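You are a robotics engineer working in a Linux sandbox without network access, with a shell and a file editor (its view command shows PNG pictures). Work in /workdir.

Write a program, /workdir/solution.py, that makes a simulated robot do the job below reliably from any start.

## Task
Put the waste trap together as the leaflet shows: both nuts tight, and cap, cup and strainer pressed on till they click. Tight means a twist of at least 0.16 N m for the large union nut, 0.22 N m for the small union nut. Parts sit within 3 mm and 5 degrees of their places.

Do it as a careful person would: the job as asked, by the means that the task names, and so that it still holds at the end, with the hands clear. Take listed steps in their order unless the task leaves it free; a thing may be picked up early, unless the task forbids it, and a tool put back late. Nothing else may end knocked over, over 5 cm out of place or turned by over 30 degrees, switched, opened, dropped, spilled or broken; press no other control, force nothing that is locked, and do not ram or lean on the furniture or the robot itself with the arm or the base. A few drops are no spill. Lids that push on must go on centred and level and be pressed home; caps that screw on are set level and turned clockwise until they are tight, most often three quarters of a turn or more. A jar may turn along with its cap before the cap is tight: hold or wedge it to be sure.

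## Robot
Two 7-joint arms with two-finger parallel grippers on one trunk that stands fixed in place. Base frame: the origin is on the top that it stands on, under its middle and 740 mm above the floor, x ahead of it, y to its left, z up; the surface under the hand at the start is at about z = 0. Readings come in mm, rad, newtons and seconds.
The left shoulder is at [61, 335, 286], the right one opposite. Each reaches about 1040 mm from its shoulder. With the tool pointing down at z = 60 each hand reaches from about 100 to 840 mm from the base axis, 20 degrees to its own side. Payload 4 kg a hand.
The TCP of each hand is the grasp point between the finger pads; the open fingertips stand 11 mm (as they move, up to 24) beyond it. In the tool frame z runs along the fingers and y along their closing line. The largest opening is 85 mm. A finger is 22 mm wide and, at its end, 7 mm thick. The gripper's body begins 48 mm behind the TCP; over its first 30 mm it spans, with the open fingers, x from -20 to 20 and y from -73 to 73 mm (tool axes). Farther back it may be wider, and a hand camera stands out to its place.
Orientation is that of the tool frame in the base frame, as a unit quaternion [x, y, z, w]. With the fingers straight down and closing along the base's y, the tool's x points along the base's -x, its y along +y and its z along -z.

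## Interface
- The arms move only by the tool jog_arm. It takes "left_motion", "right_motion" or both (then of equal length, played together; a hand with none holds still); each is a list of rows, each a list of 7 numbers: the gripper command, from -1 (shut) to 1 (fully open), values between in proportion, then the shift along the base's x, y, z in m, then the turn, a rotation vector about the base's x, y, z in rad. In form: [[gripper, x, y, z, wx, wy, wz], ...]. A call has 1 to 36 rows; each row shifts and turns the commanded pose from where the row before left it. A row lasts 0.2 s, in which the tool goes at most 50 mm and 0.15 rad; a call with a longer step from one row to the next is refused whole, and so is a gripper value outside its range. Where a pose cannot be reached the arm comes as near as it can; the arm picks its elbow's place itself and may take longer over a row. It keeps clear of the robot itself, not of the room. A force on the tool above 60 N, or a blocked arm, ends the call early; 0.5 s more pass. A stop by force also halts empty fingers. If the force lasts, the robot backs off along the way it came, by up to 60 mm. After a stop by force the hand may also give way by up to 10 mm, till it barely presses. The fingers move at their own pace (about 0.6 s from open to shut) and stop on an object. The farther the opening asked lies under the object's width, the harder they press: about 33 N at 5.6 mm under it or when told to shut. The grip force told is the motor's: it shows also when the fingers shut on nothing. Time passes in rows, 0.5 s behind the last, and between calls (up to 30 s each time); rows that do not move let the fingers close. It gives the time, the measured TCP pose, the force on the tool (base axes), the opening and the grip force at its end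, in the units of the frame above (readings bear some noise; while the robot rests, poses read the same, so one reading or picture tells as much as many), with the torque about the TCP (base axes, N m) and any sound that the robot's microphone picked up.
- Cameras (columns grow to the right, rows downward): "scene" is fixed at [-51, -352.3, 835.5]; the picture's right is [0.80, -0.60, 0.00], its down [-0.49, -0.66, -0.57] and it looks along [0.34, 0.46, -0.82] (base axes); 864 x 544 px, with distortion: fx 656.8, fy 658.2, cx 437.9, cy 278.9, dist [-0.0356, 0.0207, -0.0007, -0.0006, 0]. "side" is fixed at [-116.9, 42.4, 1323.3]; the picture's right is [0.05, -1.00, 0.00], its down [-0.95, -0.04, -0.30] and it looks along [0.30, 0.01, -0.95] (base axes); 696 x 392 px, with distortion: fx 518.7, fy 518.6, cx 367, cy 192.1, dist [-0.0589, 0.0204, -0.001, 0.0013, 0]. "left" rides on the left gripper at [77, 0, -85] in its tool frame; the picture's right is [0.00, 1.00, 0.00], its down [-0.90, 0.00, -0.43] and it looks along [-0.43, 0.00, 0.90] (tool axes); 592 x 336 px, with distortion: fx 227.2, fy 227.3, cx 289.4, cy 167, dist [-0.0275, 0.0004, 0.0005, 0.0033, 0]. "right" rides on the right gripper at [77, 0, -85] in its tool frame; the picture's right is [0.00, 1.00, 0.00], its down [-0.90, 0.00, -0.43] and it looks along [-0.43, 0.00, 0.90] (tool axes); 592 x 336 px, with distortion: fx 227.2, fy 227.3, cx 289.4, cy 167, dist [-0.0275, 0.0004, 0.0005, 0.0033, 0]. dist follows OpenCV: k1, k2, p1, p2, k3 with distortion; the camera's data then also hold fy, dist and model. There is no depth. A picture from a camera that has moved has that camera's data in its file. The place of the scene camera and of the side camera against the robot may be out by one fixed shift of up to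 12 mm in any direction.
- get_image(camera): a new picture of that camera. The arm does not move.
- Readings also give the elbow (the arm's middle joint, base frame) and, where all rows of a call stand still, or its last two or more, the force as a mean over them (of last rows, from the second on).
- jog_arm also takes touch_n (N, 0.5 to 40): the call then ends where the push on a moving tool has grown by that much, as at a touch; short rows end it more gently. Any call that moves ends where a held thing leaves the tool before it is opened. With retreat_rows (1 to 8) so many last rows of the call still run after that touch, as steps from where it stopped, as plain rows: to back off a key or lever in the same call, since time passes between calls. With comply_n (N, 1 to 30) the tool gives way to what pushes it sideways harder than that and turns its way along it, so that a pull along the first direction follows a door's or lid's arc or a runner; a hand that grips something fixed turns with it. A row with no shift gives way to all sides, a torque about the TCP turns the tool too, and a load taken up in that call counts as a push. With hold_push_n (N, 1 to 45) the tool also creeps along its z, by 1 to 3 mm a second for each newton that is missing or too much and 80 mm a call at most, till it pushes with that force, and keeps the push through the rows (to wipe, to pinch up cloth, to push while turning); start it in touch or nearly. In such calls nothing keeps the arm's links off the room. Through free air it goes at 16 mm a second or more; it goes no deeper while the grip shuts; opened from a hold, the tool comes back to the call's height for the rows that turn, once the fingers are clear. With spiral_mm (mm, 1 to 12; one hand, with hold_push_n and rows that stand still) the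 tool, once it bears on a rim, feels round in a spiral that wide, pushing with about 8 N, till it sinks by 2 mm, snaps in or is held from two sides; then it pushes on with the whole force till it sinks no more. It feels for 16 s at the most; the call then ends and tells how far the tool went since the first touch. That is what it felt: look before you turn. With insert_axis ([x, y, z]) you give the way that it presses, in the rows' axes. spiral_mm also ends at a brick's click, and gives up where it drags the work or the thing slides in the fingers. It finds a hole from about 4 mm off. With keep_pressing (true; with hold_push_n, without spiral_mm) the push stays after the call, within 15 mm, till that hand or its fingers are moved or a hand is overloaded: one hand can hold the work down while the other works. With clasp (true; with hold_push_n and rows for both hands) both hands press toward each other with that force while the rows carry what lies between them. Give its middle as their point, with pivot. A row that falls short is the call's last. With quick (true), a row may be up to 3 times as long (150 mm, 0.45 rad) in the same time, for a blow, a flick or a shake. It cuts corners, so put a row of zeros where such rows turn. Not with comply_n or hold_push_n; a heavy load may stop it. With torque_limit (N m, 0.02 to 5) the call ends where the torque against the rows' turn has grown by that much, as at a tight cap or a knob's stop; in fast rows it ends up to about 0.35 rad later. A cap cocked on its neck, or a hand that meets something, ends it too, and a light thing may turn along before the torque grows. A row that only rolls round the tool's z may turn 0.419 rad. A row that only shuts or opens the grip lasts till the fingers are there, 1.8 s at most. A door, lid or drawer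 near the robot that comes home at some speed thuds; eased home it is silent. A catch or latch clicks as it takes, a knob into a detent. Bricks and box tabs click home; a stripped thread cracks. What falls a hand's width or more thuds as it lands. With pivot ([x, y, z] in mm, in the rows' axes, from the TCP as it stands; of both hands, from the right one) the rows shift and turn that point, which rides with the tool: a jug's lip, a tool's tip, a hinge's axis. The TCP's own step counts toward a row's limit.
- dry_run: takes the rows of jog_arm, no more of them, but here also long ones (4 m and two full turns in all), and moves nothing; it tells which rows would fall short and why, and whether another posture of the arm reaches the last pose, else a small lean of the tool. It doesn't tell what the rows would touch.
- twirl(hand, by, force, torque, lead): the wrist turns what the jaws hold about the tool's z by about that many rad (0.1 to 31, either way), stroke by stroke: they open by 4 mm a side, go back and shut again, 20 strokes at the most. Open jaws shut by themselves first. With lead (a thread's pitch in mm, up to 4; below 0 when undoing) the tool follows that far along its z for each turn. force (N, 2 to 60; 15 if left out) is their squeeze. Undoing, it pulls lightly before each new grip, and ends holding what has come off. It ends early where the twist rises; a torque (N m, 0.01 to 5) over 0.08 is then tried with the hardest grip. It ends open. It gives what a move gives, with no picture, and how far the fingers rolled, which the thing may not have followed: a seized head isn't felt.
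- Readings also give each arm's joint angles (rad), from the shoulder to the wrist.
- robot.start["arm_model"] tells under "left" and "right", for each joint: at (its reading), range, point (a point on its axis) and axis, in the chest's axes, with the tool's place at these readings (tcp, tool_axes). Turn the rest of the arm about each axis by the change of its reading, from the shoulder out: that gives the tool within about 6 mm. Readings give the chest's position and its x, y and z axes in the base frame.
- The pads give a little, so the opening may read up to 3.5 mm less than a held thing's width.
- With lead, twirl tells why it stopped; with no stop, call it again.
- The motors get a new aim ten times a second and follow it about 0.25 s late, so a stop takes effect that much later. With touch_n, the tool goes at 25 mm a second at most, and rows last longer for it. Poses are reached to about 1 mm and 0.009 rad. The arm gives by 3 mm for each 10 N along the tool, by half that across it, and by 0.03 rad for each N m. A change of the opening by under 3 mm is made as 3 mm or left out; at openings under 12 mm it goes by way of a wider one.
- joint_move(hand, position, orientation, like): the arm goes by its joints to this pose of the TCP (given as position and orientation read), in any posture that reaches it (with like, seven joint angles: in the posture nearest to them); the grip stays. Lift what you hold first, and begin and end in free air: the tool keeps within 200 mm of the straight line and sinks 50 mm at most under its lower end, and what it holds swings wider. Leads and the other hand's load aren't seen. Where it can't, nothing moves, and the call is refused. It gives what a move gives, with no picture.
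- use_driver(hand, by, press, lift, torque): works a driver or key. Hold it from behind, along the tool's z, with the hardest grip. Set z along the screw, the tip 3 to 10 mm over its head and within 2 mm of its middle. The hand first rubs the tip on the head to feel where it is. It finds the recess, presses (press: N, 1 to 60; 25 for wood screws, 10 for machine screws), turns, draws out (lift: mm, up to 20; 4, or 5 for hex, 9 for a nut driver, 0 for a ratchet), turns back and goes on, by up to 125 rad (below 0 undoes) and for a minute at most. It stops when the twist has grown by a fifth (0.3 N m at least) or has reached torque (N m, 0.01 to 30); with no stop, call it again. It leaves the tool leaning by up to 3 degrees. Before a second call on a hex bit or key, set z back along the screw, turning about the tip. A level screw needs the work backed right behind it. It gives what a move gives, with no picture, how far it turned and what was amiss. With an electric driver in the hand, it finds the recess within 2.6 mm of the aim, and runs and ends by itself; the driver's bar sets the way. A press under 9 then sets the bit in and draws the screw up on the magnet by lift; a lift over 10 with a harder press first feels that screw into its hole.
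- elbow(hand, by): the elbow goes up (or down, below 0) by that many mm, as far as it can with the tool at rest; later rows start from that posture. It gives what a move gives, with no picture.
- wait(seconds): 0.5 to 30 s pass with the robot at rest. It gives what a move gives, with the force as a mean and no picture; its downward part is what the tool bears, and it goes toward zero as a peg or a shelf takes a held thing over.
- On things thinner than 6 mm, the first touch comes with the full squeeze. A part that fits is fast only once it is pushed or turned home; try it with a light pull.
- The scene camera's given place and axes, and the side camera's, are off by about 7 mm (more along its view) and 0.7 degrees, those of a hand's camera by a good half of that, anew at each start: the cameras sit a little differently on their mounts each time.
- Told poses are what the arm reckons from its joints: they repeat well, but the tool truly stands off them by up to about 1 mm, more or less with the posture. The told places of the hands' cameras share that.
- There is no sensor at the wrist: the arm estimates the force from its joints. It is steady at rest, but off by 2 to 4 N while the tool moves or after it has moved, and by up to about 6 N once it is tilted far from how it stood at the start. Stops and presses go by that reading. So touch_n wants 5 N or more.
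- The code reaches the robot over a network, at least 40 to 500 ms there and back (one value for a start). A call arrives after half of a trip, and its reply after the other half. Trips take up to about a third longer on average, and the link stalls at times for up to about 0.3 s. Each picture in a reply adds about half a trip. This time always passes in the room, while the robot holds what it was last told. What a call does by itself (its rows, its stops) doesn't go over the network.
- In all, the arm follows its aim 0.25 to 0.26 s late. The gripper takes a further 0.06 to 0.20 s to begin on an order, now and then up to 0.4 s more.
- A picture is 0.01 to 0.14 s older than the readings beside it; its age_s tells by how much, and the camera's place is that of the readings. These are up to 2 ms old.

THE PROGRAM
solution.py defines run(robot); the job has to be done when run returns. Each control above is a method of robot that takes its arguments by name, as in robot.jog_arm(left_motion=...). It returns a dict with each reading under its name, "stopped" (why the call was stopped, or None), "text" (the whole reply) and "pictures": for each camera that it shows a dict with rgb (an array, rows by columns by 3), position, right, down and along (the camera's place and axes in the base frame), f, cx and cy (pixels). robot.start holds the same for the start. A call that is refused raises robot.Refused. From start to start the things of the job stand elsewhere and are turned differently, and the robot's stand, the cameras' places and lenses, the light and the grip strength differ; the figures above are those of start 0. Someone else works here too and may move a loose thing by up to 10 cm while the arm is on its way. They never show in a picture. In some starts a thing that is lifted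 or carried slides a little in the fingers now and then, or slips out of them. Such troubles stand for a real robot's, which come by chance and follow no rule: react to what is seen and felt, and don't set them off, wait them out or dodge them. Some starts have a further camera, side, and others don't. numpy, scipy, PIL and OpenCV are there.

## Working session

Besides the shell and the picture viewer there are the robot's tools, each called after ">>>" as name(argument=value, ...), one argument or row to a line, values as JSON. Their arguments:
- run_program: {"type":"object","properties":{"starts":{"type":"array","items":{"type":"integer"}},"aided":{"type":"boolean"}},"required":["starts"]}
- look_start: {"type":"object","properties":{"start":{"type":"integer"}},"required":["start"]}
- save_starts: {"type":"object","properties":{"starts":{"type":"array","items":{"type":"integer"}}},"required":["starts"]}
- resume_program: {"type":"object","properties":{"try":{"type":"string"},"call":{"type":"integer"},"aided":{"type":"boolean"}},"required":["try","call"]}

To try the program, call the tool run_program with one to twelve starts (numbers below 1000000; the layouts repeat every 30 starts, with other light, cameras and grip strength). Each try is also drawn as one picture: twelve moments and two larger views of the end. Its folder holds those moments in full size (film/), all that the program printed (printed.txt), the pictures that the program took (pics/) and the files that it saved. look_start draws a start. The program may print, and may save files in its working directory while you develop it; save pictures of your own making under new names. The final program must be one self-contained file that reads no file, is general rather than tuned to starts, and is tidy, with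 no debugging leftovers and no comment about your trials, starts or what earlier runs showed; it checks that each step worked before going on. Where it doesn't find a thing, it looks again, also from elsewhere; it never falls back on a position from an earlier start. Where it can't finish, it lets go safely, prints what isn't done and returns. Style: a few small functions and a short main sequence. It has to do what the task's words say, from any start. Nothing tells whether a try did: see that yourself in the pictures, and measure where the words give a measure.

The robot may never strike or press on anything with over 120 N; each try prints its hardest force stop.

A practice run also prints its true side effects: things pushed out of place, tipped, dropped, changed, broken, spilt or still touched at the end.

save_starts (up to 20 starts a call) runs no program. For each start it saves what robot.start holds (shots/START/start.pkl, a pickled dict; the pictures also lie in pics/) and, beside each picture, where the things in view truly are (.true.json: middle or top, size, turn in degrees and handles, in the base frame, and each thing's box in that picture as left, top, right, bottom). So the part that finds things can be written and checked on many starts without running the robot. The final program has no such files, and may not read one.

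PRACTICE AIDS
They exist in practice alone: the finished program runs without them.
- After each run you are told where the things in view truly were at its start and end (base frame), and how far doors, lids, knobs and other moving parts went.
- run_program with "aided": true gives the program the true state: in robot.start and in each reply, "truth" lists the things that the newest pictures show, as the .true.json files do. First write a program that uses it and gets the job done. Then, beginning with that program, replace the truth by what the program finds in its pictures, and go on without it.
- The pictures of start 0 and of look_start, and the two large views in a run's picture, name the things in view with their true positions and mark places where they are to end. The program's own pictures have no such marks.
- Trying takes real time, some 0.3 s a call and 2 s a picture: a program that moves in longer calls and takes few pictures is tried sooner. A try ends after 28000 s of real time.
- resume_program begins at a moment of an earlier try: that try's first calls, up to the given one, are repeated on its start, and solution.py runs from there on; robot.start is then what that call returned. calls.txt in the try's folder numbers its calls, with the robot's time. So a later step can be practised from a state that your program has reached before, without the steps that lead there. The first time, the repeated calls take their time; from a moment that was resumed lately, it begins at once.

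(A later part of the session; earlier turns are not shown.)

```bash
cd /workdir && cat t14.py; python t14.py 044 | cut -c1-260; python t14.py 043 | cut -c1-260
```

```text
import sys,glob,re
for d in sorted(glob.glob(f'runs/{sys.argv[1]}_*')):
    L=open(d+'/log.txt').read().split('\n'); out=[]
    for i,l in enumerate(L):
        m=re.search(r'> lower (\w+)',l)
        if m:
            j=i+1; steps=[]
            while re.match(r'\s*[\d.]+\s+\. ',L[j]) and ' 0.0 q3' not in L[j] and ' 0.1 q3' not in L[j]:
                steps.append(L[j]); j+=1
            if len(steps)>1:
                print(d[5:],m.group(1))
                for s in steps: print('    ',re.sub(r'\s+',' ',s).replace('the force on the tool changed by as much as was asked','TOUCH')[:230])
044_start102 pipe
      187.3 . r [207.3 16.3 170.3] f [-4. 0.4 1.5] mz -0.07 w 31.3 32.5 q3 -0.0 q7 -0.9 ["stopped in row 18 (right hand): TOUCH; the commanded pose now lies on the row's line, as far along as the tool g"]
      190.8 . r [206.9 16.6 148.1] f [-1.5 2. 2.5] mz 0.01 w 31.3 33.4 q3 -0.0 q7 -0.9 ["stopped in row 14 (right hand): TOUCH; the commanded pose now lies on the row's line, as far along as the tool g"]
044_start102 cap
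      615.1 . l [304.8 -5.4 182.6] f [-1.4 -1.6 1.2] mz 0.05 w 25.5 32.9 q3 -0.1 q7 -0.7 ["stopped in row 10 (left hand): TOUCH; the commanded pose now lies on the row's line, as far along as the tool go"]
      616.1 . l [304.7 -5.4 182.5] f [-1.2 -1.7 0.3] mz 0.04 w 35.7 0.2 q3 -0.1 q7 -0.7 
044_start102 strainer
      774.3 . r [207.3 16.9 247. ] f [-0.6 -0.1 1.5] mz 0.04 w 15.0 32.3 q3 0.3 q7 -0.6 ["stopped in row 7 (right hand): TOUCH; the commanded pose now lies on the row's line, as far along as the tool go"]
      775.7 . r [207.3 17.1 246.6] f [-1.2 0.1 0.8] mz -0.01 w 15.0 32.7 q3 0.3 q7 -0.6 ["stopped in row 4 (right hand): TOUCH; the commanded pose now lies on the row's line, as far along as the tool go"]
      785.5 . r [206.6 16.5 234.3] f [-1. 1. 1.7] mz -0.21 w 15.0 32.4 q3 0.3 q7 -0.5 ['the right tool went since the first touch: [-0.8, -1.1, -12.0]', 'stopped in row 2 (right hand): it sank and bears again, or is held from two sides
      786.2 . r [206.5 16.5 234.4] f [-0.6 0.9 0.8] mz -0.21 w 15.0 33.0 q3 0.3 q7 -0.6 
044_start107 hose
      150.0 . r [ 340.7 -123. 166.4] f [-1.2 -1.2 -0.7] mz -0.06 w 20.8 35.6 q3 -0.3 q7 0.8 ["stopped in row 7 (right hand): TOUCH; the commanded pose now lies on the row's line, as far along as the tool go"]
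      153.6 . r [ 340.8 -122.6 144.3] f [-1. -0.3 1.6] mz 0.18 w 20.8 36.1 q3 -0.3 q7 0.8 ["stopped in row 14 (right hand): TOUCH; the commanded pose now lies on the row's line, as far along as the tool g"]
044_start107 strainer
      959.9 . r [342.7 -45.4 244.6] f [-1.4 -1.2 -0.1] mz 0.09 w 14.7 35.9 q3 -0.2 q7 -0.6 ["stopped in row 8 (right hand): TOUCH; the commanded pose now lies on the row's line, as far along as the tool go"]
      961.4 . r [341.9 -45. 243.9] f [-0.9 -1.3 2.1] mz 0.11 w 14.7 35.5 q3 -0.2 q7 -0.6 ["stopped in row 4 (right hand): TOUCH; the commanded pose now lies on the row's line, as far along as the tool go"]
      964.3 . r [343. -44.8 233.7] f [-1.2 -1.9 1. ] mz 0.15 w 14.7 35.6 q3 -0.2 q7 -0.6 ['the right tool went since the first touch: [1.0, 0.1, -10.0]', 'stopped in row 2 (right hand): it sank and bears again, or is held from two side
      965.1 . r [343. -44.8 233.7] f [-0.8 -1.8 0.9] mz 0.16 w 14.7 36.0 q3 -0.2 q7 -0.6 
044_start115 hose
      142.7 . r [325.6 -61.7 143.5] f [-0.6 0.8 2.1] mz 0.16 w 20.7 37.6 q3 -0.3 q7 0.6 ["stopped in row 10 (right hand): TOUCH; the commanded pose now lies on the row's line, as far along as the tool g"]
      143.6 . r [325.6 -61.8 143.5] f [-1.1 0.9 1.6] mz 0.17 w 30.8 0.2 q3 -0.3 q7 0.6 
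044_start115 pipe
      181.8 . r [297.4 33.4 168. ] f [-0.2 0.3 1.2] mz 0.02 w 32.0 38.2 q3 -0.0 q7 -1.3 ["stopped in row 18 (right hand): TOUCH; the commanded pose now lies on the row's line, as far along as the tool g"]
      184.9 . r [297.5 33.4 146.2] f [-2.1 -1.4 7.5] mz 0.26 w 32.0 37.8 q3 -0.0 q7 -1.3 
044_start115 snut
      471.0 . l [327. -62.4 136.9] f [2.3 0.3 2.2] mz -0.1 w 42.1 37.4 q3 0.1 q7 -0.7 ["stopped in row 19 (left hand): TOUCH; the commanded pose now lies on the row's line, as far along as the tool go"]
      472.0 . l [325.4 -62.5 136.7] f [-0.1 0.6 0.5] mz -0.08 w 51.9 0.2 q3 0.1 q7 -0.7 
044_start115 cap
      582.5 . l [325.8 -62.8 193.2] f [-0.2 0.8 1.1] mz 0.0 w 25.7 37.9 q3 -0.3 q7 0.2 ["stopped in row 9 (left hand): TOUCH; the commanded pose now lies on the row's line, as far along as the tool got"]
      583.8 . l [325.9 -62.9 193.2] f [-0.4 0.9 1. ] mz 0.07 w 25.7 37.9 q3 -0.3 q7 0.2 ["stopped in row 4 (left hand): TOUCH; the commanded pose now lies on the row's line, as far along as the tool got"]
      587.5 . l [326. -61.2 179.7] f [0.7 0.4 0.6] mz -0.19 w 25.7 37.5 q3 -0.3 q7 0.2 ['the left tool went since the first touch: [0.0, 1.9, -13.3]', 'heard: snap', 'stopped in row 2 (left hand): it sank and bears again, or is held fr
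      588.2 . l [326. -61.2 179.7] f [0.7 0.1 0.4] mz -0.19 w 25.7 38.0 q3 -0.3 q7 0.2 
044_start115 cup
      659.7 . l [299.8 39.3 225.1] f [1. 0.8 1.7] mz -0.05 w 56.9 37.8 q3 -0.5 q7 1.7 ["stopped in row 7 (left hand): TOUCH; the commanded pose now lies on the row's line, as far along as the tool got"]
      660.9 . l [300.3 39.9 224.4] f [1.2 0.6 0.7] mz -0.01 w 56.9 37.4 q3 -0.5 q7 1.7 ["stopped in row 3 (left hand): TOUCH; the commanded pose now lies on the row's line, as far along as the tool got"]
      679.1 . l [298. 42.4 207.1] f [ 0.6 -5.4 11.1] mz -0.12 w 56.9 37.2 q3 -0.5 q7 1.7 ['the left tool went since the first touch: [-2.9, 3.2, -0.5]']
      680.3 . l [297.9 42.3 207.3] f [ 1.8 -4.8 2.1] mz -0.2 w 56.9 37.6 q3 -0.5 q7 1.7 ["stopped in row 1 (left hand): TOUCH; the commanded pose now lies on the row's line, as far along as the tool got"]
044_start115 strainer
      795.6 . r [294.2 36.2 245.9] f [-1.1 0.1 0.5] mz 0.15 w 14.8 37.6 q3 0.3 q7 -0.6 ["stopped in row 8 (right hand): TOUCH; the commanded pose now lies on the row's line, as far along as the tool go"]
      796.9 . r [294.3 36.1 245.9] f [-1.4 1.5 0.2] mz 0.24 w 14.8 37.4 q3 0.3 q7 -0.7 ["stopped in row 4 (right hand): TOUCH; the commanded pose now lies on the row's line, as far along as the tool go"]
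      801.4 . r [293.3 35.5 234.5] f [-2.3 1.5 1.4] mz 0.12 w 14.8 37.9 q3 0.2 q7 -0.6 ['the right tool went since the first touch: [-1.1, -0.6, -11.6]', 'stopped in row 2 (right hand): it sank and bears again, or is held from two side
      802.2 . r [293.4 35.6 234.4] f [-2.5 0.9 2.6] mz 0.1 w 14.8 38.1 q3 0.2 q7 -0.6 
044_start119 pipe
      196.4 . r [336.1 78.7 167.9] f [-0.3 -0.3 1.6] mz -0.21 w 31.1 42.9 q3 -0.5 q7 0.7 ["stopped in row 18 (right hand): TOUCH; the commanded pose now lies on the row's line, as far along as the tool g"]
      199.9 . r [336.4 78.3 145.7] f [ 0.1 -0.5 1.5] mz 0.01 w 31.1 43.2 q3 -0.5 q7 0.6 ["stopped in row 13 (right hand): TOUCH; the commanded pose now lies on the row's line, as far along as the tool g"]
044_start119 cap
      607.6 . r [340.8 -23.7 194.3] f [-0.4 0.7 1. ] mz 0.0 w 25.5 42.7 q3 -0.6 q7 1.2 ["stopped in row 9 (right hand): TOUCH; the commanded pose now lies on the row's line, as far along as the tool go"]
      609.6 . r [341.1 -23.9 182.6] f [ 0.5 -1.1 5.5] mz 0.15 w 25.5 43.2 q3 -0.6 q7 1.2 
044_start91 cap
      905.5 . l [259.8 -22.5 194.7] f [ 1.7 -1. 2.5] mz 0.19 w 25.5 34.1 q3 -0.7 q7 0.2 ["stopped in row 9 (left hand): TOUCH; the commanded pose now lies on the row's line, as far along as the tool got"]
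      907.1 . l [259.9 -23.1 193.6] f [ 1.1 -1.4 0.7] mz 0.13 w 25.5 33.3 q3 -0.7 q7 0.2 ["stopped in row 5 (left hand): TOUCH; the commanded pose now lies on the row's line, as far along as the tool got"]
      918.2 . l [261.1 -22. 182.5] f [ 0.2 -0.2 4.2] mz 0.14 w 25.5 33.6 q3 -0.7 q7 0.2 ['the left tool went since the first touch: [1.4, 1.2, -9.6]', 'stopped in row 2 (left hand): it sank and bears again, or is held from two sides; t
      919.1 . l [261.1 -22.1 182.2] f [0. 0.2 6. ] mz 0.15 w 25.5 33.7 q3 -0.7 q7 0.2 
044_start92 cap
      660.3 . l [383.6 42. 194.8] f [2. 2.6 0.3] mz -0.18 w 25.8 30.6 q3 -0.5 q7 0.3 ["stopped in row 9 (left hand): TOUCH; the commanded pose now lies on the row's line, as far along as the tool got"]
      661.9 . l [383.8 41.8 194.2] f [-0.5 1. 1.2] mz -0.1 w 25.8 30.6 q3 -0.5 q7 0.3 ["stopped in row 3 (left hand): TOUCH; the commanded pose now lies on the row's line, as far along as the tool got"]
      666.1 . l [383.2 43.5 183.1] f [1.1 0.4 3.7] mz -0.19 w 25.8 30.5 q3 -0.5 q7 0.3 ['the left tool went since the first touch: [-0.4, 1.4, -10.6]', 'stopped in row 2 (left hand): it sank and bears again, or is held from two sides; 
      667.2 . l [383.2 43.4 182.4] f [0.6 1. 5.5] mz -0.14 w 25.8 30.7 q3 -0.5 q7 0.3 
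044_start92 cup
      725.0 . l [286.8 70.5 206.4] f [1. 0.8 3. ] mz -0.08 w 57.4 30.7 q3 -0.2 q7 -0.7 ["stopped in row 9 (left hand): TOUCH; the commanded pose now lies on the row's line, as far along as the tool got"]
      726.3 . l [286.8 70.5 206.4] f [1.2 0.3 1.4] mz -0.09 w 68.4 0.2 q3 -0.2 q7 -0.7 
044_start92 strainer
      857.9 . r [285.6 71.5 246.3] f [0. 0.2 0.4] mz -0.01 w 14.8 30.4 q3 0.5 q7 -0.4 ["stopped in row 7 (right hand): TOUCH; the commanded pose now lies on the row's line, as far along as the tool go"]
      859.6 . r [285.6 71.4 246.1] f [1.7 0.6 1.1] mz -0.01 w 14.8 30.9 q3 0.5 q7 -0.4 ["stopped in row 4 (right hand): TOUCH; the commanded pose now lies on the row's line, as far along as the tool go"]
      867.9 . r [281.9 68.4 243. ] f [-0.6 -0.4 -1.1] mz 0.01 w 14.8 31.4 q3 0.5 q7 -0.4 ['the right tool went since the first touch: [-3.5, -3.0, -2.9]', 'stopped in row 2 (right hand): it sank and bears again, or is held from two sid
      869.2 . r [281.9 68.4 242.9] f [-0.6 0. -0.2] mz 0.0 w 14.8 30.9 q3 0.5 q7 -0.4 ["stopped in row 2 (right hand): TOUCH; the commanded pose now lies on the row's line, as far along as the tool go"]
044_start92 strainer
      912.6 . r [289.5 67. 250.5] f [-1.5 0. 0.8] mz -0.18 w 14.8 31.3 q3 0.1 q7 -1.3 ["stopped in row 7 (right hand): TOUCH; the commanded pose now lies on the row's line, as far along as the tool go"]
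      914.2 . r [289.5 67. 250.4] f [-1.1 2.6 2.4] mz -0.12 w 14.8 31.1 q3 0.1 q7 -1.3 ["stopped in row 4 (right hand): TOUCH; the commanded pose now lies on the row's line, as far along as the tool go"]
      920.8 . r [289.2 66.4 238.1] f [0.3 0. 0.4] mz 0.02 w 14.8 30.6 q3 0.1 q7 -1.3 ['the right tool went since the first touch: [-0.3, -0.4, -12.4]', 'stopped in row 2 (right hand): it sank and bears again, or is held from two sides;
      921.8 . r [289.3 66.6 238. ] f [ 0.6 -0.1 1.9] mz 0.03 w 14.8 30.7 q3 0.1 q7 -1.3 
044_start93 hose
      158.2 . r [175.3 102. 164.3] f [-1.2 1.6 2.2] mz 0.14 w 20.7 29.7 q3 -0.2 q7 -0.9 ["stopped in row 7 (right hand): TOUCH; the commanded pose now lies on the row's line, as far along as the tool go"]
      159.7 . r [175.5 102.2 164.3] f [-1.6 1.8 1.8] mz 0.14 w 20.7 29.7 q3 -0.2 q7 -0.9 ["stopped in row 3 (right hand): TOUCH; the commanded pose now lies on the row's line, as far along as the tool go"]
      170.7 . r [172.9 102.4 139.8] f [1.1 1.6 0.9] mz -0.01 w 20.7 29.6 q3 -0.2 q7 -0.8 ['the right tool went since the first touch: [-2.7, 0.3, -24.4]', 'stopped in row 2 (right hand): it sank and bears again, or is held from two sid
      171.6 . r [172.9 102.4 139.8] f [0.7 0.7 4.8] mz 0.01 w 20.7 29.5 q3 -0.2 q7 -0.8 
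044_start93 pipe
      218.8 . r [268.6 111.5 146.6] f [-2.4 -2.6 0.3] mz -0.05 w 32.0 29.0 q3 -0.4 q7 -0.0 ["stopped in row 21 (right hand): TOUCH; the commanded pose now lies on the row's line, as far along as the tool g"]
      220.0 . r [268.6 111.5 146.5] f [-2.2 -2.3 -0.5] mz -0.04 w 41.7 0.2 q3 -0.4 q7 -0.0 
044_start93 cap
      661.7 . l [163.7 112.5 191.4] f [-0.2 -1.2 0.9] mz 0.05 w 25.7 29.6 q3 -1.6 q7 -0.1 ["stopped in row 9 (left hand): TOUCH; the commanded pose now lies on the row's line, as far along as the tool got"]
      663.3 . l [163.4 111. 189.7] f [0.2 0.3 1.1] mz 0.08 w 25.7 29.1 q3 -1.6 q7 -0.1 ["stopped in row 4 (left hand): TOUCH; the commanded pose now lies on the row's line, as far along as the tool got"]
      666.7 . l [163.9 111.4 181.2] f [ 1.2 -1.1 1.6] mz 0.23 w 25.7 30.4 q3 -1.5 q7 -0.2 ['the left tool went since the first touch: [0.1, 0.5, -8.2]', 'stopped in row 2 (left hand): it sank and bears again, or is held from two sides;
      667.9 . l [163.9 111.4 181.2] f [ 1.4 -1.3 1.2] mz 0.24 w 25.7 29.8 q3 -1.5 q7 -0.2 ["stopped in row 1 (left hand): TOUCH; the commanded pose now lies on the row's line, as far along as the tool got"]
044_start93 cup
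      716.4 . l [266. 112.5 221.1] f [-0.2 -1.4 -1.4] mz 0.13 w 57.7 28.7 q3 -2.1 q7 0.3 ["stopped in row 7 (left hand): TOUCH; the commanded pose now lies on the row's line, as far along as the tool got"]
      719.4 . l [265.2 112.9 207.1] f [-1.2 0.5 3.3] mz 0.14 w 57.7 28.9 q3 -2.1 q7 0.3 ["stopped in row 10 (left hand): TOUCH; the commanded pose now lies on the row's line, as far along as the tool go"]
044_start93 strainer
      850.5 . r [266.8 113.1 246.7] f [-0.6 -1.6 0.1] mz -0.04 w 14.8 29.7 q3 0.4 q7 -0.7 ["stopped in row 7 (right hand): TOUCH; the commanded pose now lies on the row's line, as far along as the tool go"]
      852.0 . r [266.8 113. 246.4] f [ 0. -0.4 0.3] mz -0.08 w 14.8 29.7 q3 0.4 q7 -0.7 ["stopped in row 4 (right hand): TOUCH; the commanded pose now lies on the row's line, as far along as the tool go"]
      863.4 . r [263.3 113.8 241. ] f [-1.4 -1.9 5.7] mz -0.1 w 14.4 30.0 q3 0.4 q7 -0.7 ['the right tool went since the first touch: [-3.3, 0.9, -5.6]', 'heard: pop', 'stopped in row 2 (right hand): it sank and bears again, or is held
      864.7 . r [262.8 114.4 240.8] f [-0.7 -0.5 2.6] mz -0.14 w 14.4 29.4 q3 0.4 q7 -0.7 ["stopped in row 2 (right hand): TOUCH; the commanded pose now lies on the row's line, as far along as the tool go"]
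044_start93 strainer
      918.6 . l [266.6 114.4 265.9] f [1.1 0.4 2.8] mz 0.18 w 14.8 30.1 q3 0.2 q7 -1.1 ["stopped in row 4 (left hand): TOUCH; the commanded pose now lies on the row's line, as far along as the tool got"]
      920.2 . l [266.7 114.3 265.5] f [-1.1 -1. 1.3] mz 0.13 w 14.8 29.9 q3 0.2 q7 -1.1 ["stopped in row 4 (left hand): TOUCH; the commanded pose now lies on the row's line, as far along as the tool got"]
      937.6 . l [267.8 114.2 264. ] f [0.7 0.2 6.9] mz 0.01 w 14.8 29.9 q3 0.2 q7 -1.0 ['the left tool went since the first touch: [0.7, 0.1, -1.3]']
      938.8 . l [267.8 114.2 264. ] f [ 0.1 -0.3 -1.1] mz 0.05 w 14.8 29.9 q3 0.2 q7 -1.1 ["stopped in row 2 (left hand): TOUCH; the commanded pose now lies on the row's line, as far along as the tool got"]
044_start93 strainer
      981.0 . l [268.5 114.9 266.8] f [2. 1.6 0.1] mz 0.01 w 14.8 30.0 q3 0.3 q7 -1.3 ["stopped in row 4 (left hand): TOUCH; the commanded pose now lies on the row's line, as far along as the tool got"]
      982.4 . l [268.7 115.4 266.7] f [-0.2 1.2 1.3] mz -0.01 w 14.8 29.9 q3 0.3 q7 -1.3 ["stopped in row 3 (left hand): TOUCH; the commanded pose now lies on the row's line, as far along as the tool got"]
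< truncated lines 114-232 >
....9 34.7 q3 -0.3 q7 1.3 ['the right tool went since the first touch: [0.7, -2.7, -0.6]']
      203.5 . r [224.2 97.1 146.9] f [-2.8 -1.2 1.8] w 31.9 35.4 q3 -0.3 q7 1.3 ["stopped in row 1 (right hand): TOUCH; the commanded pose now lies on the row's line, as far along as the tool go"]
043_start69 cup
      666.6 . l [230.4 101.4 222.8] f [ 0.8 2.5 -1.5] w 57.2 33.3 q3 -0.7 q7 2.2 ["stopped in row 7 (left hand): TOUCH; the commanded pose now lies on the row's line, as far along as the tool got"]
      685.3 . l [228.1 104.8 205.6] f [2.7 3. 7.5] w 57.2 32.9 q3 -0.7 q7 2.2 ['the left tool went since the first touch: [-2.4, 2.7, -0.1]']
      686.1 . l [228.1 104.8 205.6] f [2.5 2.8 7.3] w 57.2 33.1 q3 -0.7 q7 2.2 
043_start69 strainer
      814.0 . l [223.2 97.9 246. ] f [-0.3 0.3 0.9] w 14.7 34.7 q3 -0.2 q7 0.3 ["stopped in row 8 (left hand): TOUCH; the commanded pose now lies on the row's line, as far along as the tool got"]
      818.2 . l [222.8 98.8 234.2] f [0.8 1.4 1.5] w 14.7 34.8 q3 -0.2 q7 0.3 ['the left tool went since the first touch: [-0.3, 0.6, -11.5]', 'stopped in row 2 (left hand): it sank and bears again, or is held from two sides; the comma
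      819.0 . l [222.8 98.8 234.2] f [0.8 1.3 1. ] w 14.7 34.7 q3 -0.2 q7 0.3 
043_start70 hose
      145.2 . r [384.7 -24.2 143.7] f [ 0.4 -3.2 2.1] w 20.8 36.2 q3 -0.2 q7 0.5 ["stopped in row 11 (right hand): TOUCH; the commanded pose now lies on the row's line, as far along as the tool g"]
      146.2 . r [384.8 -24.2 143.6] f [ 0.4 -3. 1.6] w 30.8 0.2 q3 -0.2 q7 0.5 
043_start70 pipe
      188.5 . r [282. 0.8 168.7] f [ 0.9 -1.3 0.3] w 32.0 36.1 q3 -0.4 q7 0.5 ["stopped in row 18 (right hand): TOUCH; the commanded pose now lies on the row's line, as far along as the tool g"]
      191.9 . r [282. 0.9 145.8] f [ 0.4 -1. 0.9] w 32.0 35.7 q3 -0.4 q7 0.4 ['the right tool went since the first touch: [0.0, 0.0, -22.9]', 'stopped in row 2 (right hand): it sank and bears again, or is held from two sides; the comma
      193.1 . r [282. 0.8 145.8] f [ 0.4 -0.9 0.8] w 32.0 35.8 q3 -0.4 q7 0.4 ["stopped in row 1 (right hand): TOUCH; the commanded pose now lies on the row's line, as far along as the tool go"]
043_start70 snut
      559.4 . l [384.9 -27.9 153.1] f [-1.2 2. 0.4] w 42.0 36.0 q3 0.1 q7 -0.9 ["stopped in row 17 (left hand): TOUCH; the commanded pose now lies on the row's line, as far along as the tool go"]
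      577.6 . l [387. -25.8 135.9] f [-3. 3.2 8.2] w 42.0 35.5 q3 0.1 q7 -0.9 ['the left tool went since the first touch: [1.2, 2.4, -1.5]']
      578.7 . l [387. -25.8 136. ] f [0.5 1.2 0.1] w 42.0 35.6 q3 0.1 q7 -0.9 ["stopped in row 1 (left hand): TOUCH; the commanded pose now lies on the row's line, as far along as the tool got"]
043_start70 cap
      681.6 . l [385.1 -28. 194. ] f [-0.2 0.2 1.1] w 25.6 35.8 q3 -0.4 q7 0.3 ["stopped in row 9 (left hand): TOUCH; the commanded pose now lies on the row's line, as far along as the tool got"]
      688.6 . l [384.4 -26.3 180.4] f [-0.1 1.2 1.6] w 25.6 36.2 q3 -0.4 q7 0.3 ['the left tool went since the first touch: [-0.7, 1.6, -13.6]', 'heard: snap', 'stopped in row 2 (left hand): it sank and bears again, or is held from two
      689.4 . l [384.4 -26.4 180.4] f [-0.5 1.3 1.2] w 25.6 35.8 q3 -0.4 q7 0.3 
043_start70 gasket
      797.8 . r [281.9 -26.9 227.4] f [ 0.2 -1.9 1.8] w 8.8 36.1 q3 0.3 q7 -1.1 ["stopped in row 6 (right hand): TOUCH; the commanded pose now lies on the row's line, as far along as the tool go"]
      798.8 . r [282. -26.8 227.3] f [ 0.7 -1.9 0.8] w 18.4 0.2 q3 0.3 q7 -1.1 
043_start70 strainer
      852.2 . r [287.9 -2.5 246.4] f [-0.1 -3.7 -0.2] w 14.8 35.6 q3 -0.2 q7 -0.5 ["stopped in row 7 (right hand): TOUCH; the commanded pose now lies on the row's line, as far along as the tool go"]
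      859.6 . r [286.1 -3.5 235. ] f [ 1.4 -1.4 0.2] w 14.8 36.0 q3 -0.2 q7 -0.5 ['the right tool went since the first touch: [-1.9, -1.0, -11.1]', 'stopped in row 2 (right hand): it sank and bears again, or is held from two sides; the
      860.4 . r [286. -3.5 235. ] f [ 1.6 -1.4 0.1] w 14.8 35.8 q3 -0.2 q7 -0.5 
043_start71 hose
      152.2 . l [370.6 -20.5 162.4] f [-1.5 -2.2 1.4] w 20.4 41.2 q3 -0.3 q7 0.7 ["stopped in row 7 (left hand): TOUCH; the commanded pose now lies on the row's line, as far along as the tool got"]
      156.8 . l [372.3 -19.7 139.1] f [-2.3 -2.1 2.2] w 20.4 40.5 q3 -0.3 q7 0.6 ['the left tool went since the first touch: [0.9, 0.9, -22.9]', 'stopped in row 2 (left hand): it sank and bears again, or is held from two sides; the com
      157.9 . l [372.2 -19.6 139.1] f [-2.4 -1.9 1.1] w 20.4 41.1 q3 -0.3 q7 0.6 ["stopped in row 1 (left hand): TOUCH; the commanded pose now lies on the row's line, as far along as the tool got"]
043_start71 cap
      647.8 . l [375.4 -18.4 194. ] f [ 0.4 -2.1 0.1] w 25.6 40.3 q3 0.0 q7 -0.6 ["stopped in row 9 (left hand): TOUCH; the commanded pose now lies on the row's line, as far along as the tool got"]
      651.1 . l [374.5 -17.5 181.2] f [-0.3 -2.5 0.5] w 25.6 40.9 q3 0.0 q7 -0.6 ['the left tool went since the first touch: [-1.0, 0.9, -12.7]', 'heard: snap', 'stopped in row 2 (left hand): it sank and bears again, or is held from tw
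      651.9 . l [374.5 -17.6 181.2] f [-1. -2.2 2.6] w 25.6 40.2 q3 0.0 q7 -0.6 
043_start73 cap
      628.7 . l [337.9 95.9 194.3] f [-1.3 0.6 0.2] w 25.5 28.7 q3 -0.8 q7 -0.0 ["stopped in row 9 (left hand): TOUCH; the commanded pose now lies on the row's line, as far along as the tool got"]
      633.3 . l [337.1 97.3 182. ] f [-2.1 1.9 3.6] w 25.5 28.7 q3 -0.8 q7 -0.0 ['the left tool went since the first touch: [-0.4, 0.8, -10.6]', 'stopped in row 2 (left hand): it sank and bears again, or is held from two sides; the com
      634.2 . l [337.2 97.3 182. ] f [-2.6 2.3 5.7] w 25.5 29.0 q3 -0.8 q7 -0.0 
043_start77 cap
      660.3 . r [ 347.6 -132.4 190.9] f [-1.7 -1.4 -0.5] w 25.5 26.6 q3 0.3 q7 2.6 ["stopped in row 8 (right hand): TOUCH; the commanded pose now lies on the row's line, as far along as the tool go"]
      677.5 . r [ 348. -132. 190.8] f [-2.5 -2.9 7.6] w 25.5 26.2 q3 0.3 q7 2.6 ['the right tool went since the first touch: [0.0, 0.5, 0.0]']
      678.5 . r [ 347.9 -132. 190.8] f [-1.6 -1.7 -1.9] w 25.5 26.4 q3 0.3 q7 2.6 ["stopped in row 2 (right hand): TOUCH; the commanded pose now lies on the row's line, as far along as the tool go"]
043_start77 cap
      730.4 . r [ 347.9 -133. 192.2] f [-0.6 -2.2 -1.9] w 25.5 27.1 q3 0.3 q7 2.6 ["stopped in row 8 (right hand): TOUCH; the commanded pose now lies on the row's line, as far along as the tool go"]
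      747.6 . r [ 348. -132.5 192.1] f [-2.3 -1.2 4.5] w 25.5 26.6 q3 0.2 q7 2.6 ['the right tool went since the first touch: [-0.1, 0.5, -0.1]']
      748.6 . r [ 347.7 -132.4 192.1] f [-1.8 -0.7 -2.1] w 25.5 26.9 q3 0.2 q7 2.6 ["stopped in row 2 (right hand): TOUCH; the commanded pose now lies on the row's line, as far along as the tool go"]
043_start77 cap
      786.9 . r [ 343.2 -118.3 196.5] f [-0.6 -0.4 -0.9] w 25.5 26.1 q3 -0.4 q7 0.3 ["stopped in row 9 (right hand): TOUCH; the commanded pose now lies on the row's line, as far along as the tool go"]
      804.1 . r [ 344.1 -116.9 196.2] f [-0.5 -5.3 6.8] w 25.5 27.3 q3 -0.4 q7 0.3 ['the right tool went since the first touch: [0.3, 0.9, 0.0]']
      805.1 . r [ 344.4 -116.9 196. ] f [ 0.2 -2.9 1.8] w 25.5 27.1 q3 -0.4 q7 0.3 ["stopped in row 2 (right hand): TOUCH; the commanded pose now lies on the row's line, as far along as the tool go"]
043_start77 cap
      836.4 . r [ 343.9 -124.8 196.6] f [ 0.4 -1.4 -1. ] w 25.9 27.1 q3 0.2 q7 -1.2 ["stopped in row 8 (right hand): TOUCH; the commanded pose now lies on the row's line, as far along as the tool go"]
      853.6 . r [ 345.3 -125. 195.9] f [-2.9 -0.9 4.9] w 25.9 26.4 q3 0.2 q7 -1.2 ['the right tool went since the first touch: [0.6, -0.3, -0.6]']
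      854.6 . r [ 345.2 -125.3 195.8] f [-2.5 -1.8 -1.9] w 25.9 26.6 q3 0.2 q7 -1.2 ["stopped in row 2 (right hand): TOUCH; the commanded pose now lies on the row's line, as far along as the tool go"]
043_start77 cap
      889.5 . r [ 346.4 -118.7 192.8] f [-2. -2.9 0.5] w 25.5 26.6 q3 -0.0 q7 -0.1 ["stopped in row 10 (right hand): TOUCH; the commanded pose now lies on the row's line, as far along as the tool g"]
      906.6 . r [ 347.5 -117.5 192.6] f [-0.5 -2.8 7.8] w 25.5 27.6 q3 -0.0 q7 -0.1 ['the right tool went since the first touch: [0.3, 0.7, 0.0]']
      907.7 . r [ 347.2 -118. 192.7] f [-1. -1.7 -0.9] w 25.5 26.6 q3 -0.0 q7 -0.1 ["stopped in row 2 (right hand): TOUCH; the commanded pose now lies on the row's line, as far along as the tool go"]
043_start77 cap
      939.8 . r [ 342.5 -120.8 195.7] f [-1.6 -1.6 1.2] w 25.5 26.9 q3 0.3 q7 -0.8 ["stopped in row 8 (right hand): TOUCH; the commanded pose now lies on the row's line, as far along as the tool go"]
      956.9 . r [ 343.4 -121.4 195.6] f [-1.6 -1.7 7.1] w 25.5 27.0 q3 0.3 q7 -0.8 ['the right tool went since the first touch: [0.6, -0.6, 0.0]']
      958.0 . r [ 343.1 -121.4 195.6] f [-0.7 -1.2 0.5] w 25.5 26.6 q3 0.3 q7 -0.8 ["stopped in row 2 (right hand): TOUCH; the commanded pose now lies on the row's line, as far along as the tool go"]
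043_start80 hose
      156.4 . r [344.5 -24.4 166.4] f [ 0.1 -0.9 0.7] w 20.9 42.6 q3 -0.2 q7 0.4 ["stopped in row 7 (right hand): TOUCH; the commanded pose now lies on the row's line, as far along as the tool go"]
      160.2 . r [344. -24.9 143.9] f [-0.7 0.8 0. ] w 20.9 42.7 q3 -0.2 q7 0.4 ['the right tool went since the first touch: [-0.6, -0.5, -22.4]', 'stopped in row 2 (right hand): it sank and bears again, or is held from two sides; the c
      161.2 . r [344.2 -24.8 143.9] f [-0.7 0.8 1.5] w 20.9 42.3 q3 -0.2 q7 0.4 
043_start80 cap
      645.3 . r [337.5 -24.7 193.3] f [-1.5 -0.7 0.5] w 25.5 42.7 q3 -0.2 q7 1.4 ["stopped in row 9 (right hand): TOUCH; the commanded pose now lies on the row's line, as far along as the tool go"]
      650.9 . r [337.9 -24.6 180.9] f [-1.1 -4. 0.7] w 25.5 43.0 q3 -0.2 q7 1.4 ['the right tool went since the first touch: [0.3, 0.0, -0.9]', 'heard: snap', 'stopped in row 2 (right hand): it sank and bears again, or is held from two
      651.9 . r [337.9 -24.6 180.9] f [-0.9 -4.2 0.1] w 25.5 43.0 q3 -0.2 q7 1.4 
043_start80 strainer
      823.8 . r [346.4 78.6 246.9] f [-2.1 -1. -0.5] w 14.7 42.7 q3 -0.3 q7 -0.3 ["stopped in row 7 (right hand): TOUCH; the commanded pose now lies on the row's line, as far along as the tool go"]
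      827.1 . r [345.6 78.1 235.1] f [-0.9 -0.7 0.6] w 14.7 42.8 q3 -0.3 q7 -0.3 ['the right tool went since the first touch: [-1.0, -1.0, -11.7]', 'stopped in row 2 (right hand): it sank and bears again, or is held from two sides; the
      828.1 . r [345.6 78.1 235. ] f [-1.1 -1.1 3.2] w 14.7 42.3 q3 -0.3 q7 -0.3 
043_start85 pipe
      188.5 . r [299.9 33.2 169.6] f [-1.1 0.2 0.5] w 31.9 25.8 q3 -0.0 q7 -1.3 ["stopped in row 18 (right hand): TOUCH; the commanded pose now lies on the row's line, as far along as the tool g"]
      207.0 . r [300.4 32.1 147.2] f [-4.1 6. 10.3] w 31.9 25.9 q3 -0.1 q7 -1.2 ['the right tool went since the first touch: [0.8, -1.1, -0.5]']
      207.8 . r [300.3 32.2 147.2] f [-4.6 4.7 14.6] w 31.9 25.9 q3 -0.1 q7 -1.2 
043_start85 lnut
      490.2 . r [299.9 33.8 140.6] f [-0.9 1.6 0.1] w 52.4 25.6 q3 0.0 q7 -0.9 ["stopped in row 19 (right hand): TOUCH; the commanded pose now lies on the row's line, as far along as the tool g"]
      507.9 . r [297.8 35.3 134.3] f [ -3.8 -10.3 8.9] w 51.9 25.5 q3 0.0 q7 -0.9 ['the right tool went since the first touch: [-2.7, 1.6, -1.3]']
      509.0 . r [297.7 35.3 134.3] f [-0.3 -0.2 0.1] w 51.9 25.3 q3 0.0 q7 -0.9 ["stopped in row 1 (right hand): TOUCH; the commanded pose now lies on the row's line, as far along as the tool go"]
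043_start85 strainer
      761.3 . r [297.8 35.4 246.8] f [-0.9 0. 3.2] w 14.7 25.8 q3 0.2 q7 -0.7 ["stopped in row 8 (right hand): TOUCH; the commanded pose now lies on the row's line, as far along as the tool go"]
      772.1 . r [295.5 34. 235.4] f [-1.6 1.1 4.2] w 14.7 25.6 q3 0.2 q7 -0.7 ['the right tool went since the first touch: [-2.2, -1.3, -11.5]', 'stopped in row 2 (right hand): it sank and bears again, or is held from two sides; the co
      772.9 . r [295.5 34. 235.5] f [-1.5 1.3 2.8] w 14.7 25.7 q3 0.2 q7 -0.7 
043_start87 hose
      173.6 . r [307.6 -20.9 163.9] f [ 1.5 -1. 1.6] w 20.9 37.1 q3 -0.5 q7 1.0 ["stopped in row 7 (right hand): TOUCH; the commanded pose now lies on the row's line, as far along as the tool go"]
      192.5 . r [305.5 -18.7 142.9] f [-3. -4.6 7. ] w 20.9 36.1 q3 -0.5 q7 1.0 ['the right tool went since the first touch: [-1.7, 1.9, -0.3]']
      194.0 . r [305.1 -18.7 142.9] f [1.2 0.5 2.1] w 20.9 37.1 q3 -0.5 q7 1.0 ["stopped in row 1 (right hand): TOUCH; the commanded pose now lies on the row's line, as far along as the tool go"]
043_start87 pipe
      244.6 . r [403.5 -1.3 170.2] f [ 0.5 -1.5 2.4] w 31.5 36.6 q3 -0.5 q7 1.1 ["stopped in row 18 (right hand): TOUCH; the commanded pose now lies on the row's line, as far along as the tool g"]
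      248.2 . r [403.4 -2. 147.6] f [ 0.5 -0.8 2.1] w 31.5 36.5 q3 -0.5 q7 1.1 ['the right tool went since the first touch: [0.1, -0.2, -22.1]', 'stopped in row 2 (right hand): it sank and bears again, or is held from two sides; the co
      249.4 . r [403.5 -2. 147.6] f [-0.3 -1.5 5.6] w 31.5 36.7 q3 -0.5 q7 1.1 
043_start87 snut
      597.6 . l [307.1 -17.7 137.7] f [-0.9 -1.3 3.3] w 42.2 36.4 q3 0.2 q7 -1.0 ["stopped in row 19 (left hand): TOUCH; the commanded pose now lies on the row's line, as far along as the tool go"]
      599.1 . l [308.1 -16.9 137.3] f [-1.5 -0.9 2.1] w 52.8 0.2 q3 0.2 q7 -1.0 
043_start87 cap
      857.2 . l [290.7 -26.9 185.8] f [-1.2 -0.1 2. ] w 25.5 36.5 q3 -0.5 q7 0.4 ["stopped in row 9 (left hand): TOUCH; the commanded pose now lies on the row's line, as far along as the tool got"]
      861.0 . l [288.9 -26.8 172.5] f [-1.2 0.6 4.9] w 25.5 36.7 q3 -0.5 q7 0.4 ['the left tool went since the first touch: [-1.3, 0.1, -13.2]', 'heard: snap', 'stopped in row 2 (left hand): it sank and bears again, or is held from two
      862.2 . l [288.8 -26.8 172.5] f [-1.8 1.2 8. ] w 25.5 37.0 q3 -0.5 q7 0.4 
043_start89 pipe
      180.3 . r [336.5 78.2 170.7] f [ 2.6 -1. 1.3] w 31.7 32.3 q3 -0.5 q7 0.7 ["stopped in row 18 (right hand): TOUCH; the commanded pose now lies on the row's line, as far along as the tool g"]
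      190.4 . r [337. 78.3 148. ] f [ 1.6 -0.4 3.7] w 31.7 31.7 q3 -0.5 q7 0.7 ['the right tool went since the first touch: [-0.1, 1.0, 0.2]', 'stopped in row 2 (right hand): it sank and bears again, or is held from two sides; the comm
      191.5 . r [337.1 78.4 148. ] f [1.6 0.3 4.5] w 31.7 32.4 q3 -0.5 q7 0.7 ["stopped in row 1 (right hand): TOUCH; the commanded pose now lies on the row's line, as far along as the tool go"]
```

```bash
cd /workdir && grep -ho "'heard: [^']*'" runs/04[34]_*/log.txt | sort | uniq -c; grep -h "heard" runs/044_start99/calls.txt | head -3; ./lgp 044_start94 blue 200 150 | grep -vE "refine|< agree" | sed -n 20,62p
```

```text
      2 'heard: pop'
     60 'heard: snap'
      3 'heard: thud'
 321.7 > put_on blue [call 122]
 321.7 > line_up blue [ 1. -0.3 0. -0.3 -1. 0. 0. 0. -1. ] [call 122]
 325.1 . l [168.6 -65.1 223.6] f [ 0. 0.4 -1.7] mz -0.01 w 3.5 27.2 
 325.1 view 44 ([183.0, -51.0, 192.0], 24) T[205.9, -27.3, 0. ] -69.0
 325.1 > track_trap [call 124]
 325.1 > track_rim pipe [call 124]
 327.2 . l [200.5 -43.2 223.4] f [-0.1 0.6 -1.5] mz 0.03 w 3.5 27.7 
 327.2 > hook_on blue [call 125]
 329.8 . l [211.6 -46.7 212.2] f [ 0.1 1.8 -1.3] mz 0.17 w 3.5 27.4 
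 331.8 . l [212.4 -47.6 204.1] f [-0.8 0.2 5. ] mz 0.14 w 3.2 26.7 
 333.1 . l [211.9 -47.9 203.1] f [-0.1 0.4 1.1] mz 0.15 w 0.0 25.9 ['row 1: the held thing left the tool; SYNC']
 333.1 ! hook_on it slipped out of the fingers
 333.1 ! put_on it slipped out of the fingers
 333.1 ! advance it slipped out of the fingers
 333.1 > recover blue [call 128]
 334.6 . l [211.6 -48.4 204.6] f [-0.5 -0.1 2.2] mz 0.16 w 9.6 0.0 
 335.9 . l [220.3 -51. 231.4] f [-0.7 0.9 -0.5] mz -0.05 w 9.9 0.1 
 335.9 > inspect blue [call 130]
 338.3 . l [204.9 -26.3 177.1] f [1.3 0.2 0. ] mz 0.14 w 85.1 0.0 
 338.3 view 45 ([216.0, -32.0, 168.0], 60) T[205.9, -27.3, 0. ] -69.0
 342.5 . l [205.2 -26.5 177.9] f [ 1.2 -0.3 0.2] mz 0.05 w 85.1 0.1 
 342.5 view 46 ([216.0, -32.0, 168.0], 60) T[205.9, -27.3, 0. ] -69.0
 349.1 . l [221.8 3.8 177.3] f [ 0.4 0.4 -0.5] mz 0.05 w 85.1 0.1 
 349.1 view 47 ([216.0, -32.0, 168.0], 60) T[205.9, -27.3, 0. ] -69.0
 349.1 > track_trap [call 136]
 349.1 < offset (11.03, 51.65, 1.09)
 349.1 < engaged False
 349.1 > advance blue True [call 136]
 349.1 > pick_up blue [call 136]
 349.1 ! plan_grasp the fingers find no room round it
 349.1 ! pick_up the fingers find no room round it
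 349.1 ! advance the fingers find no room round it
 349.1 > recover blue [call 136]
 354.1 . l [222. 3.7 177.4] f [ 0.3 0.6 -0.4] mz 0.06 w 85.1 0.2 
 355.4 . l [222.1 3.9 208. ] f [ 1. 0.5 -2.4] mz -0.02 w 85.1 0.0 
 355.4 > inspect blue [call 138]
 357.8 . l [204.8 -26.9 176.8] f [-0.3 -1.8 1.7] mz 0.18 w 85.1 0.1 
 357.8 view 48 ([216.0, -32.0, 168.0], 60) T[205.9, -27.3, 0. ] -69.0
 363.3 . l [205.8 -27.3 178. ] f [ 0.6 -0.7 0.1] mz -0.08 w 85.1 0.0 
 363.3 view 49 ([216.0, -32.0, 168.0], 60) T[205.9, -27.3, 0. ] -69.0
 367.3 . l [221.8 -57. 176.9] f [-1.7 1.6 0.3] mz 0.18 w 85.1 0.0 
 367.3 view 50 ([216.0, -32.0, 168.0], 60) T[205.9, -27.3, 0. ] -69.0
 367.3 > track_trap [call 144]
```

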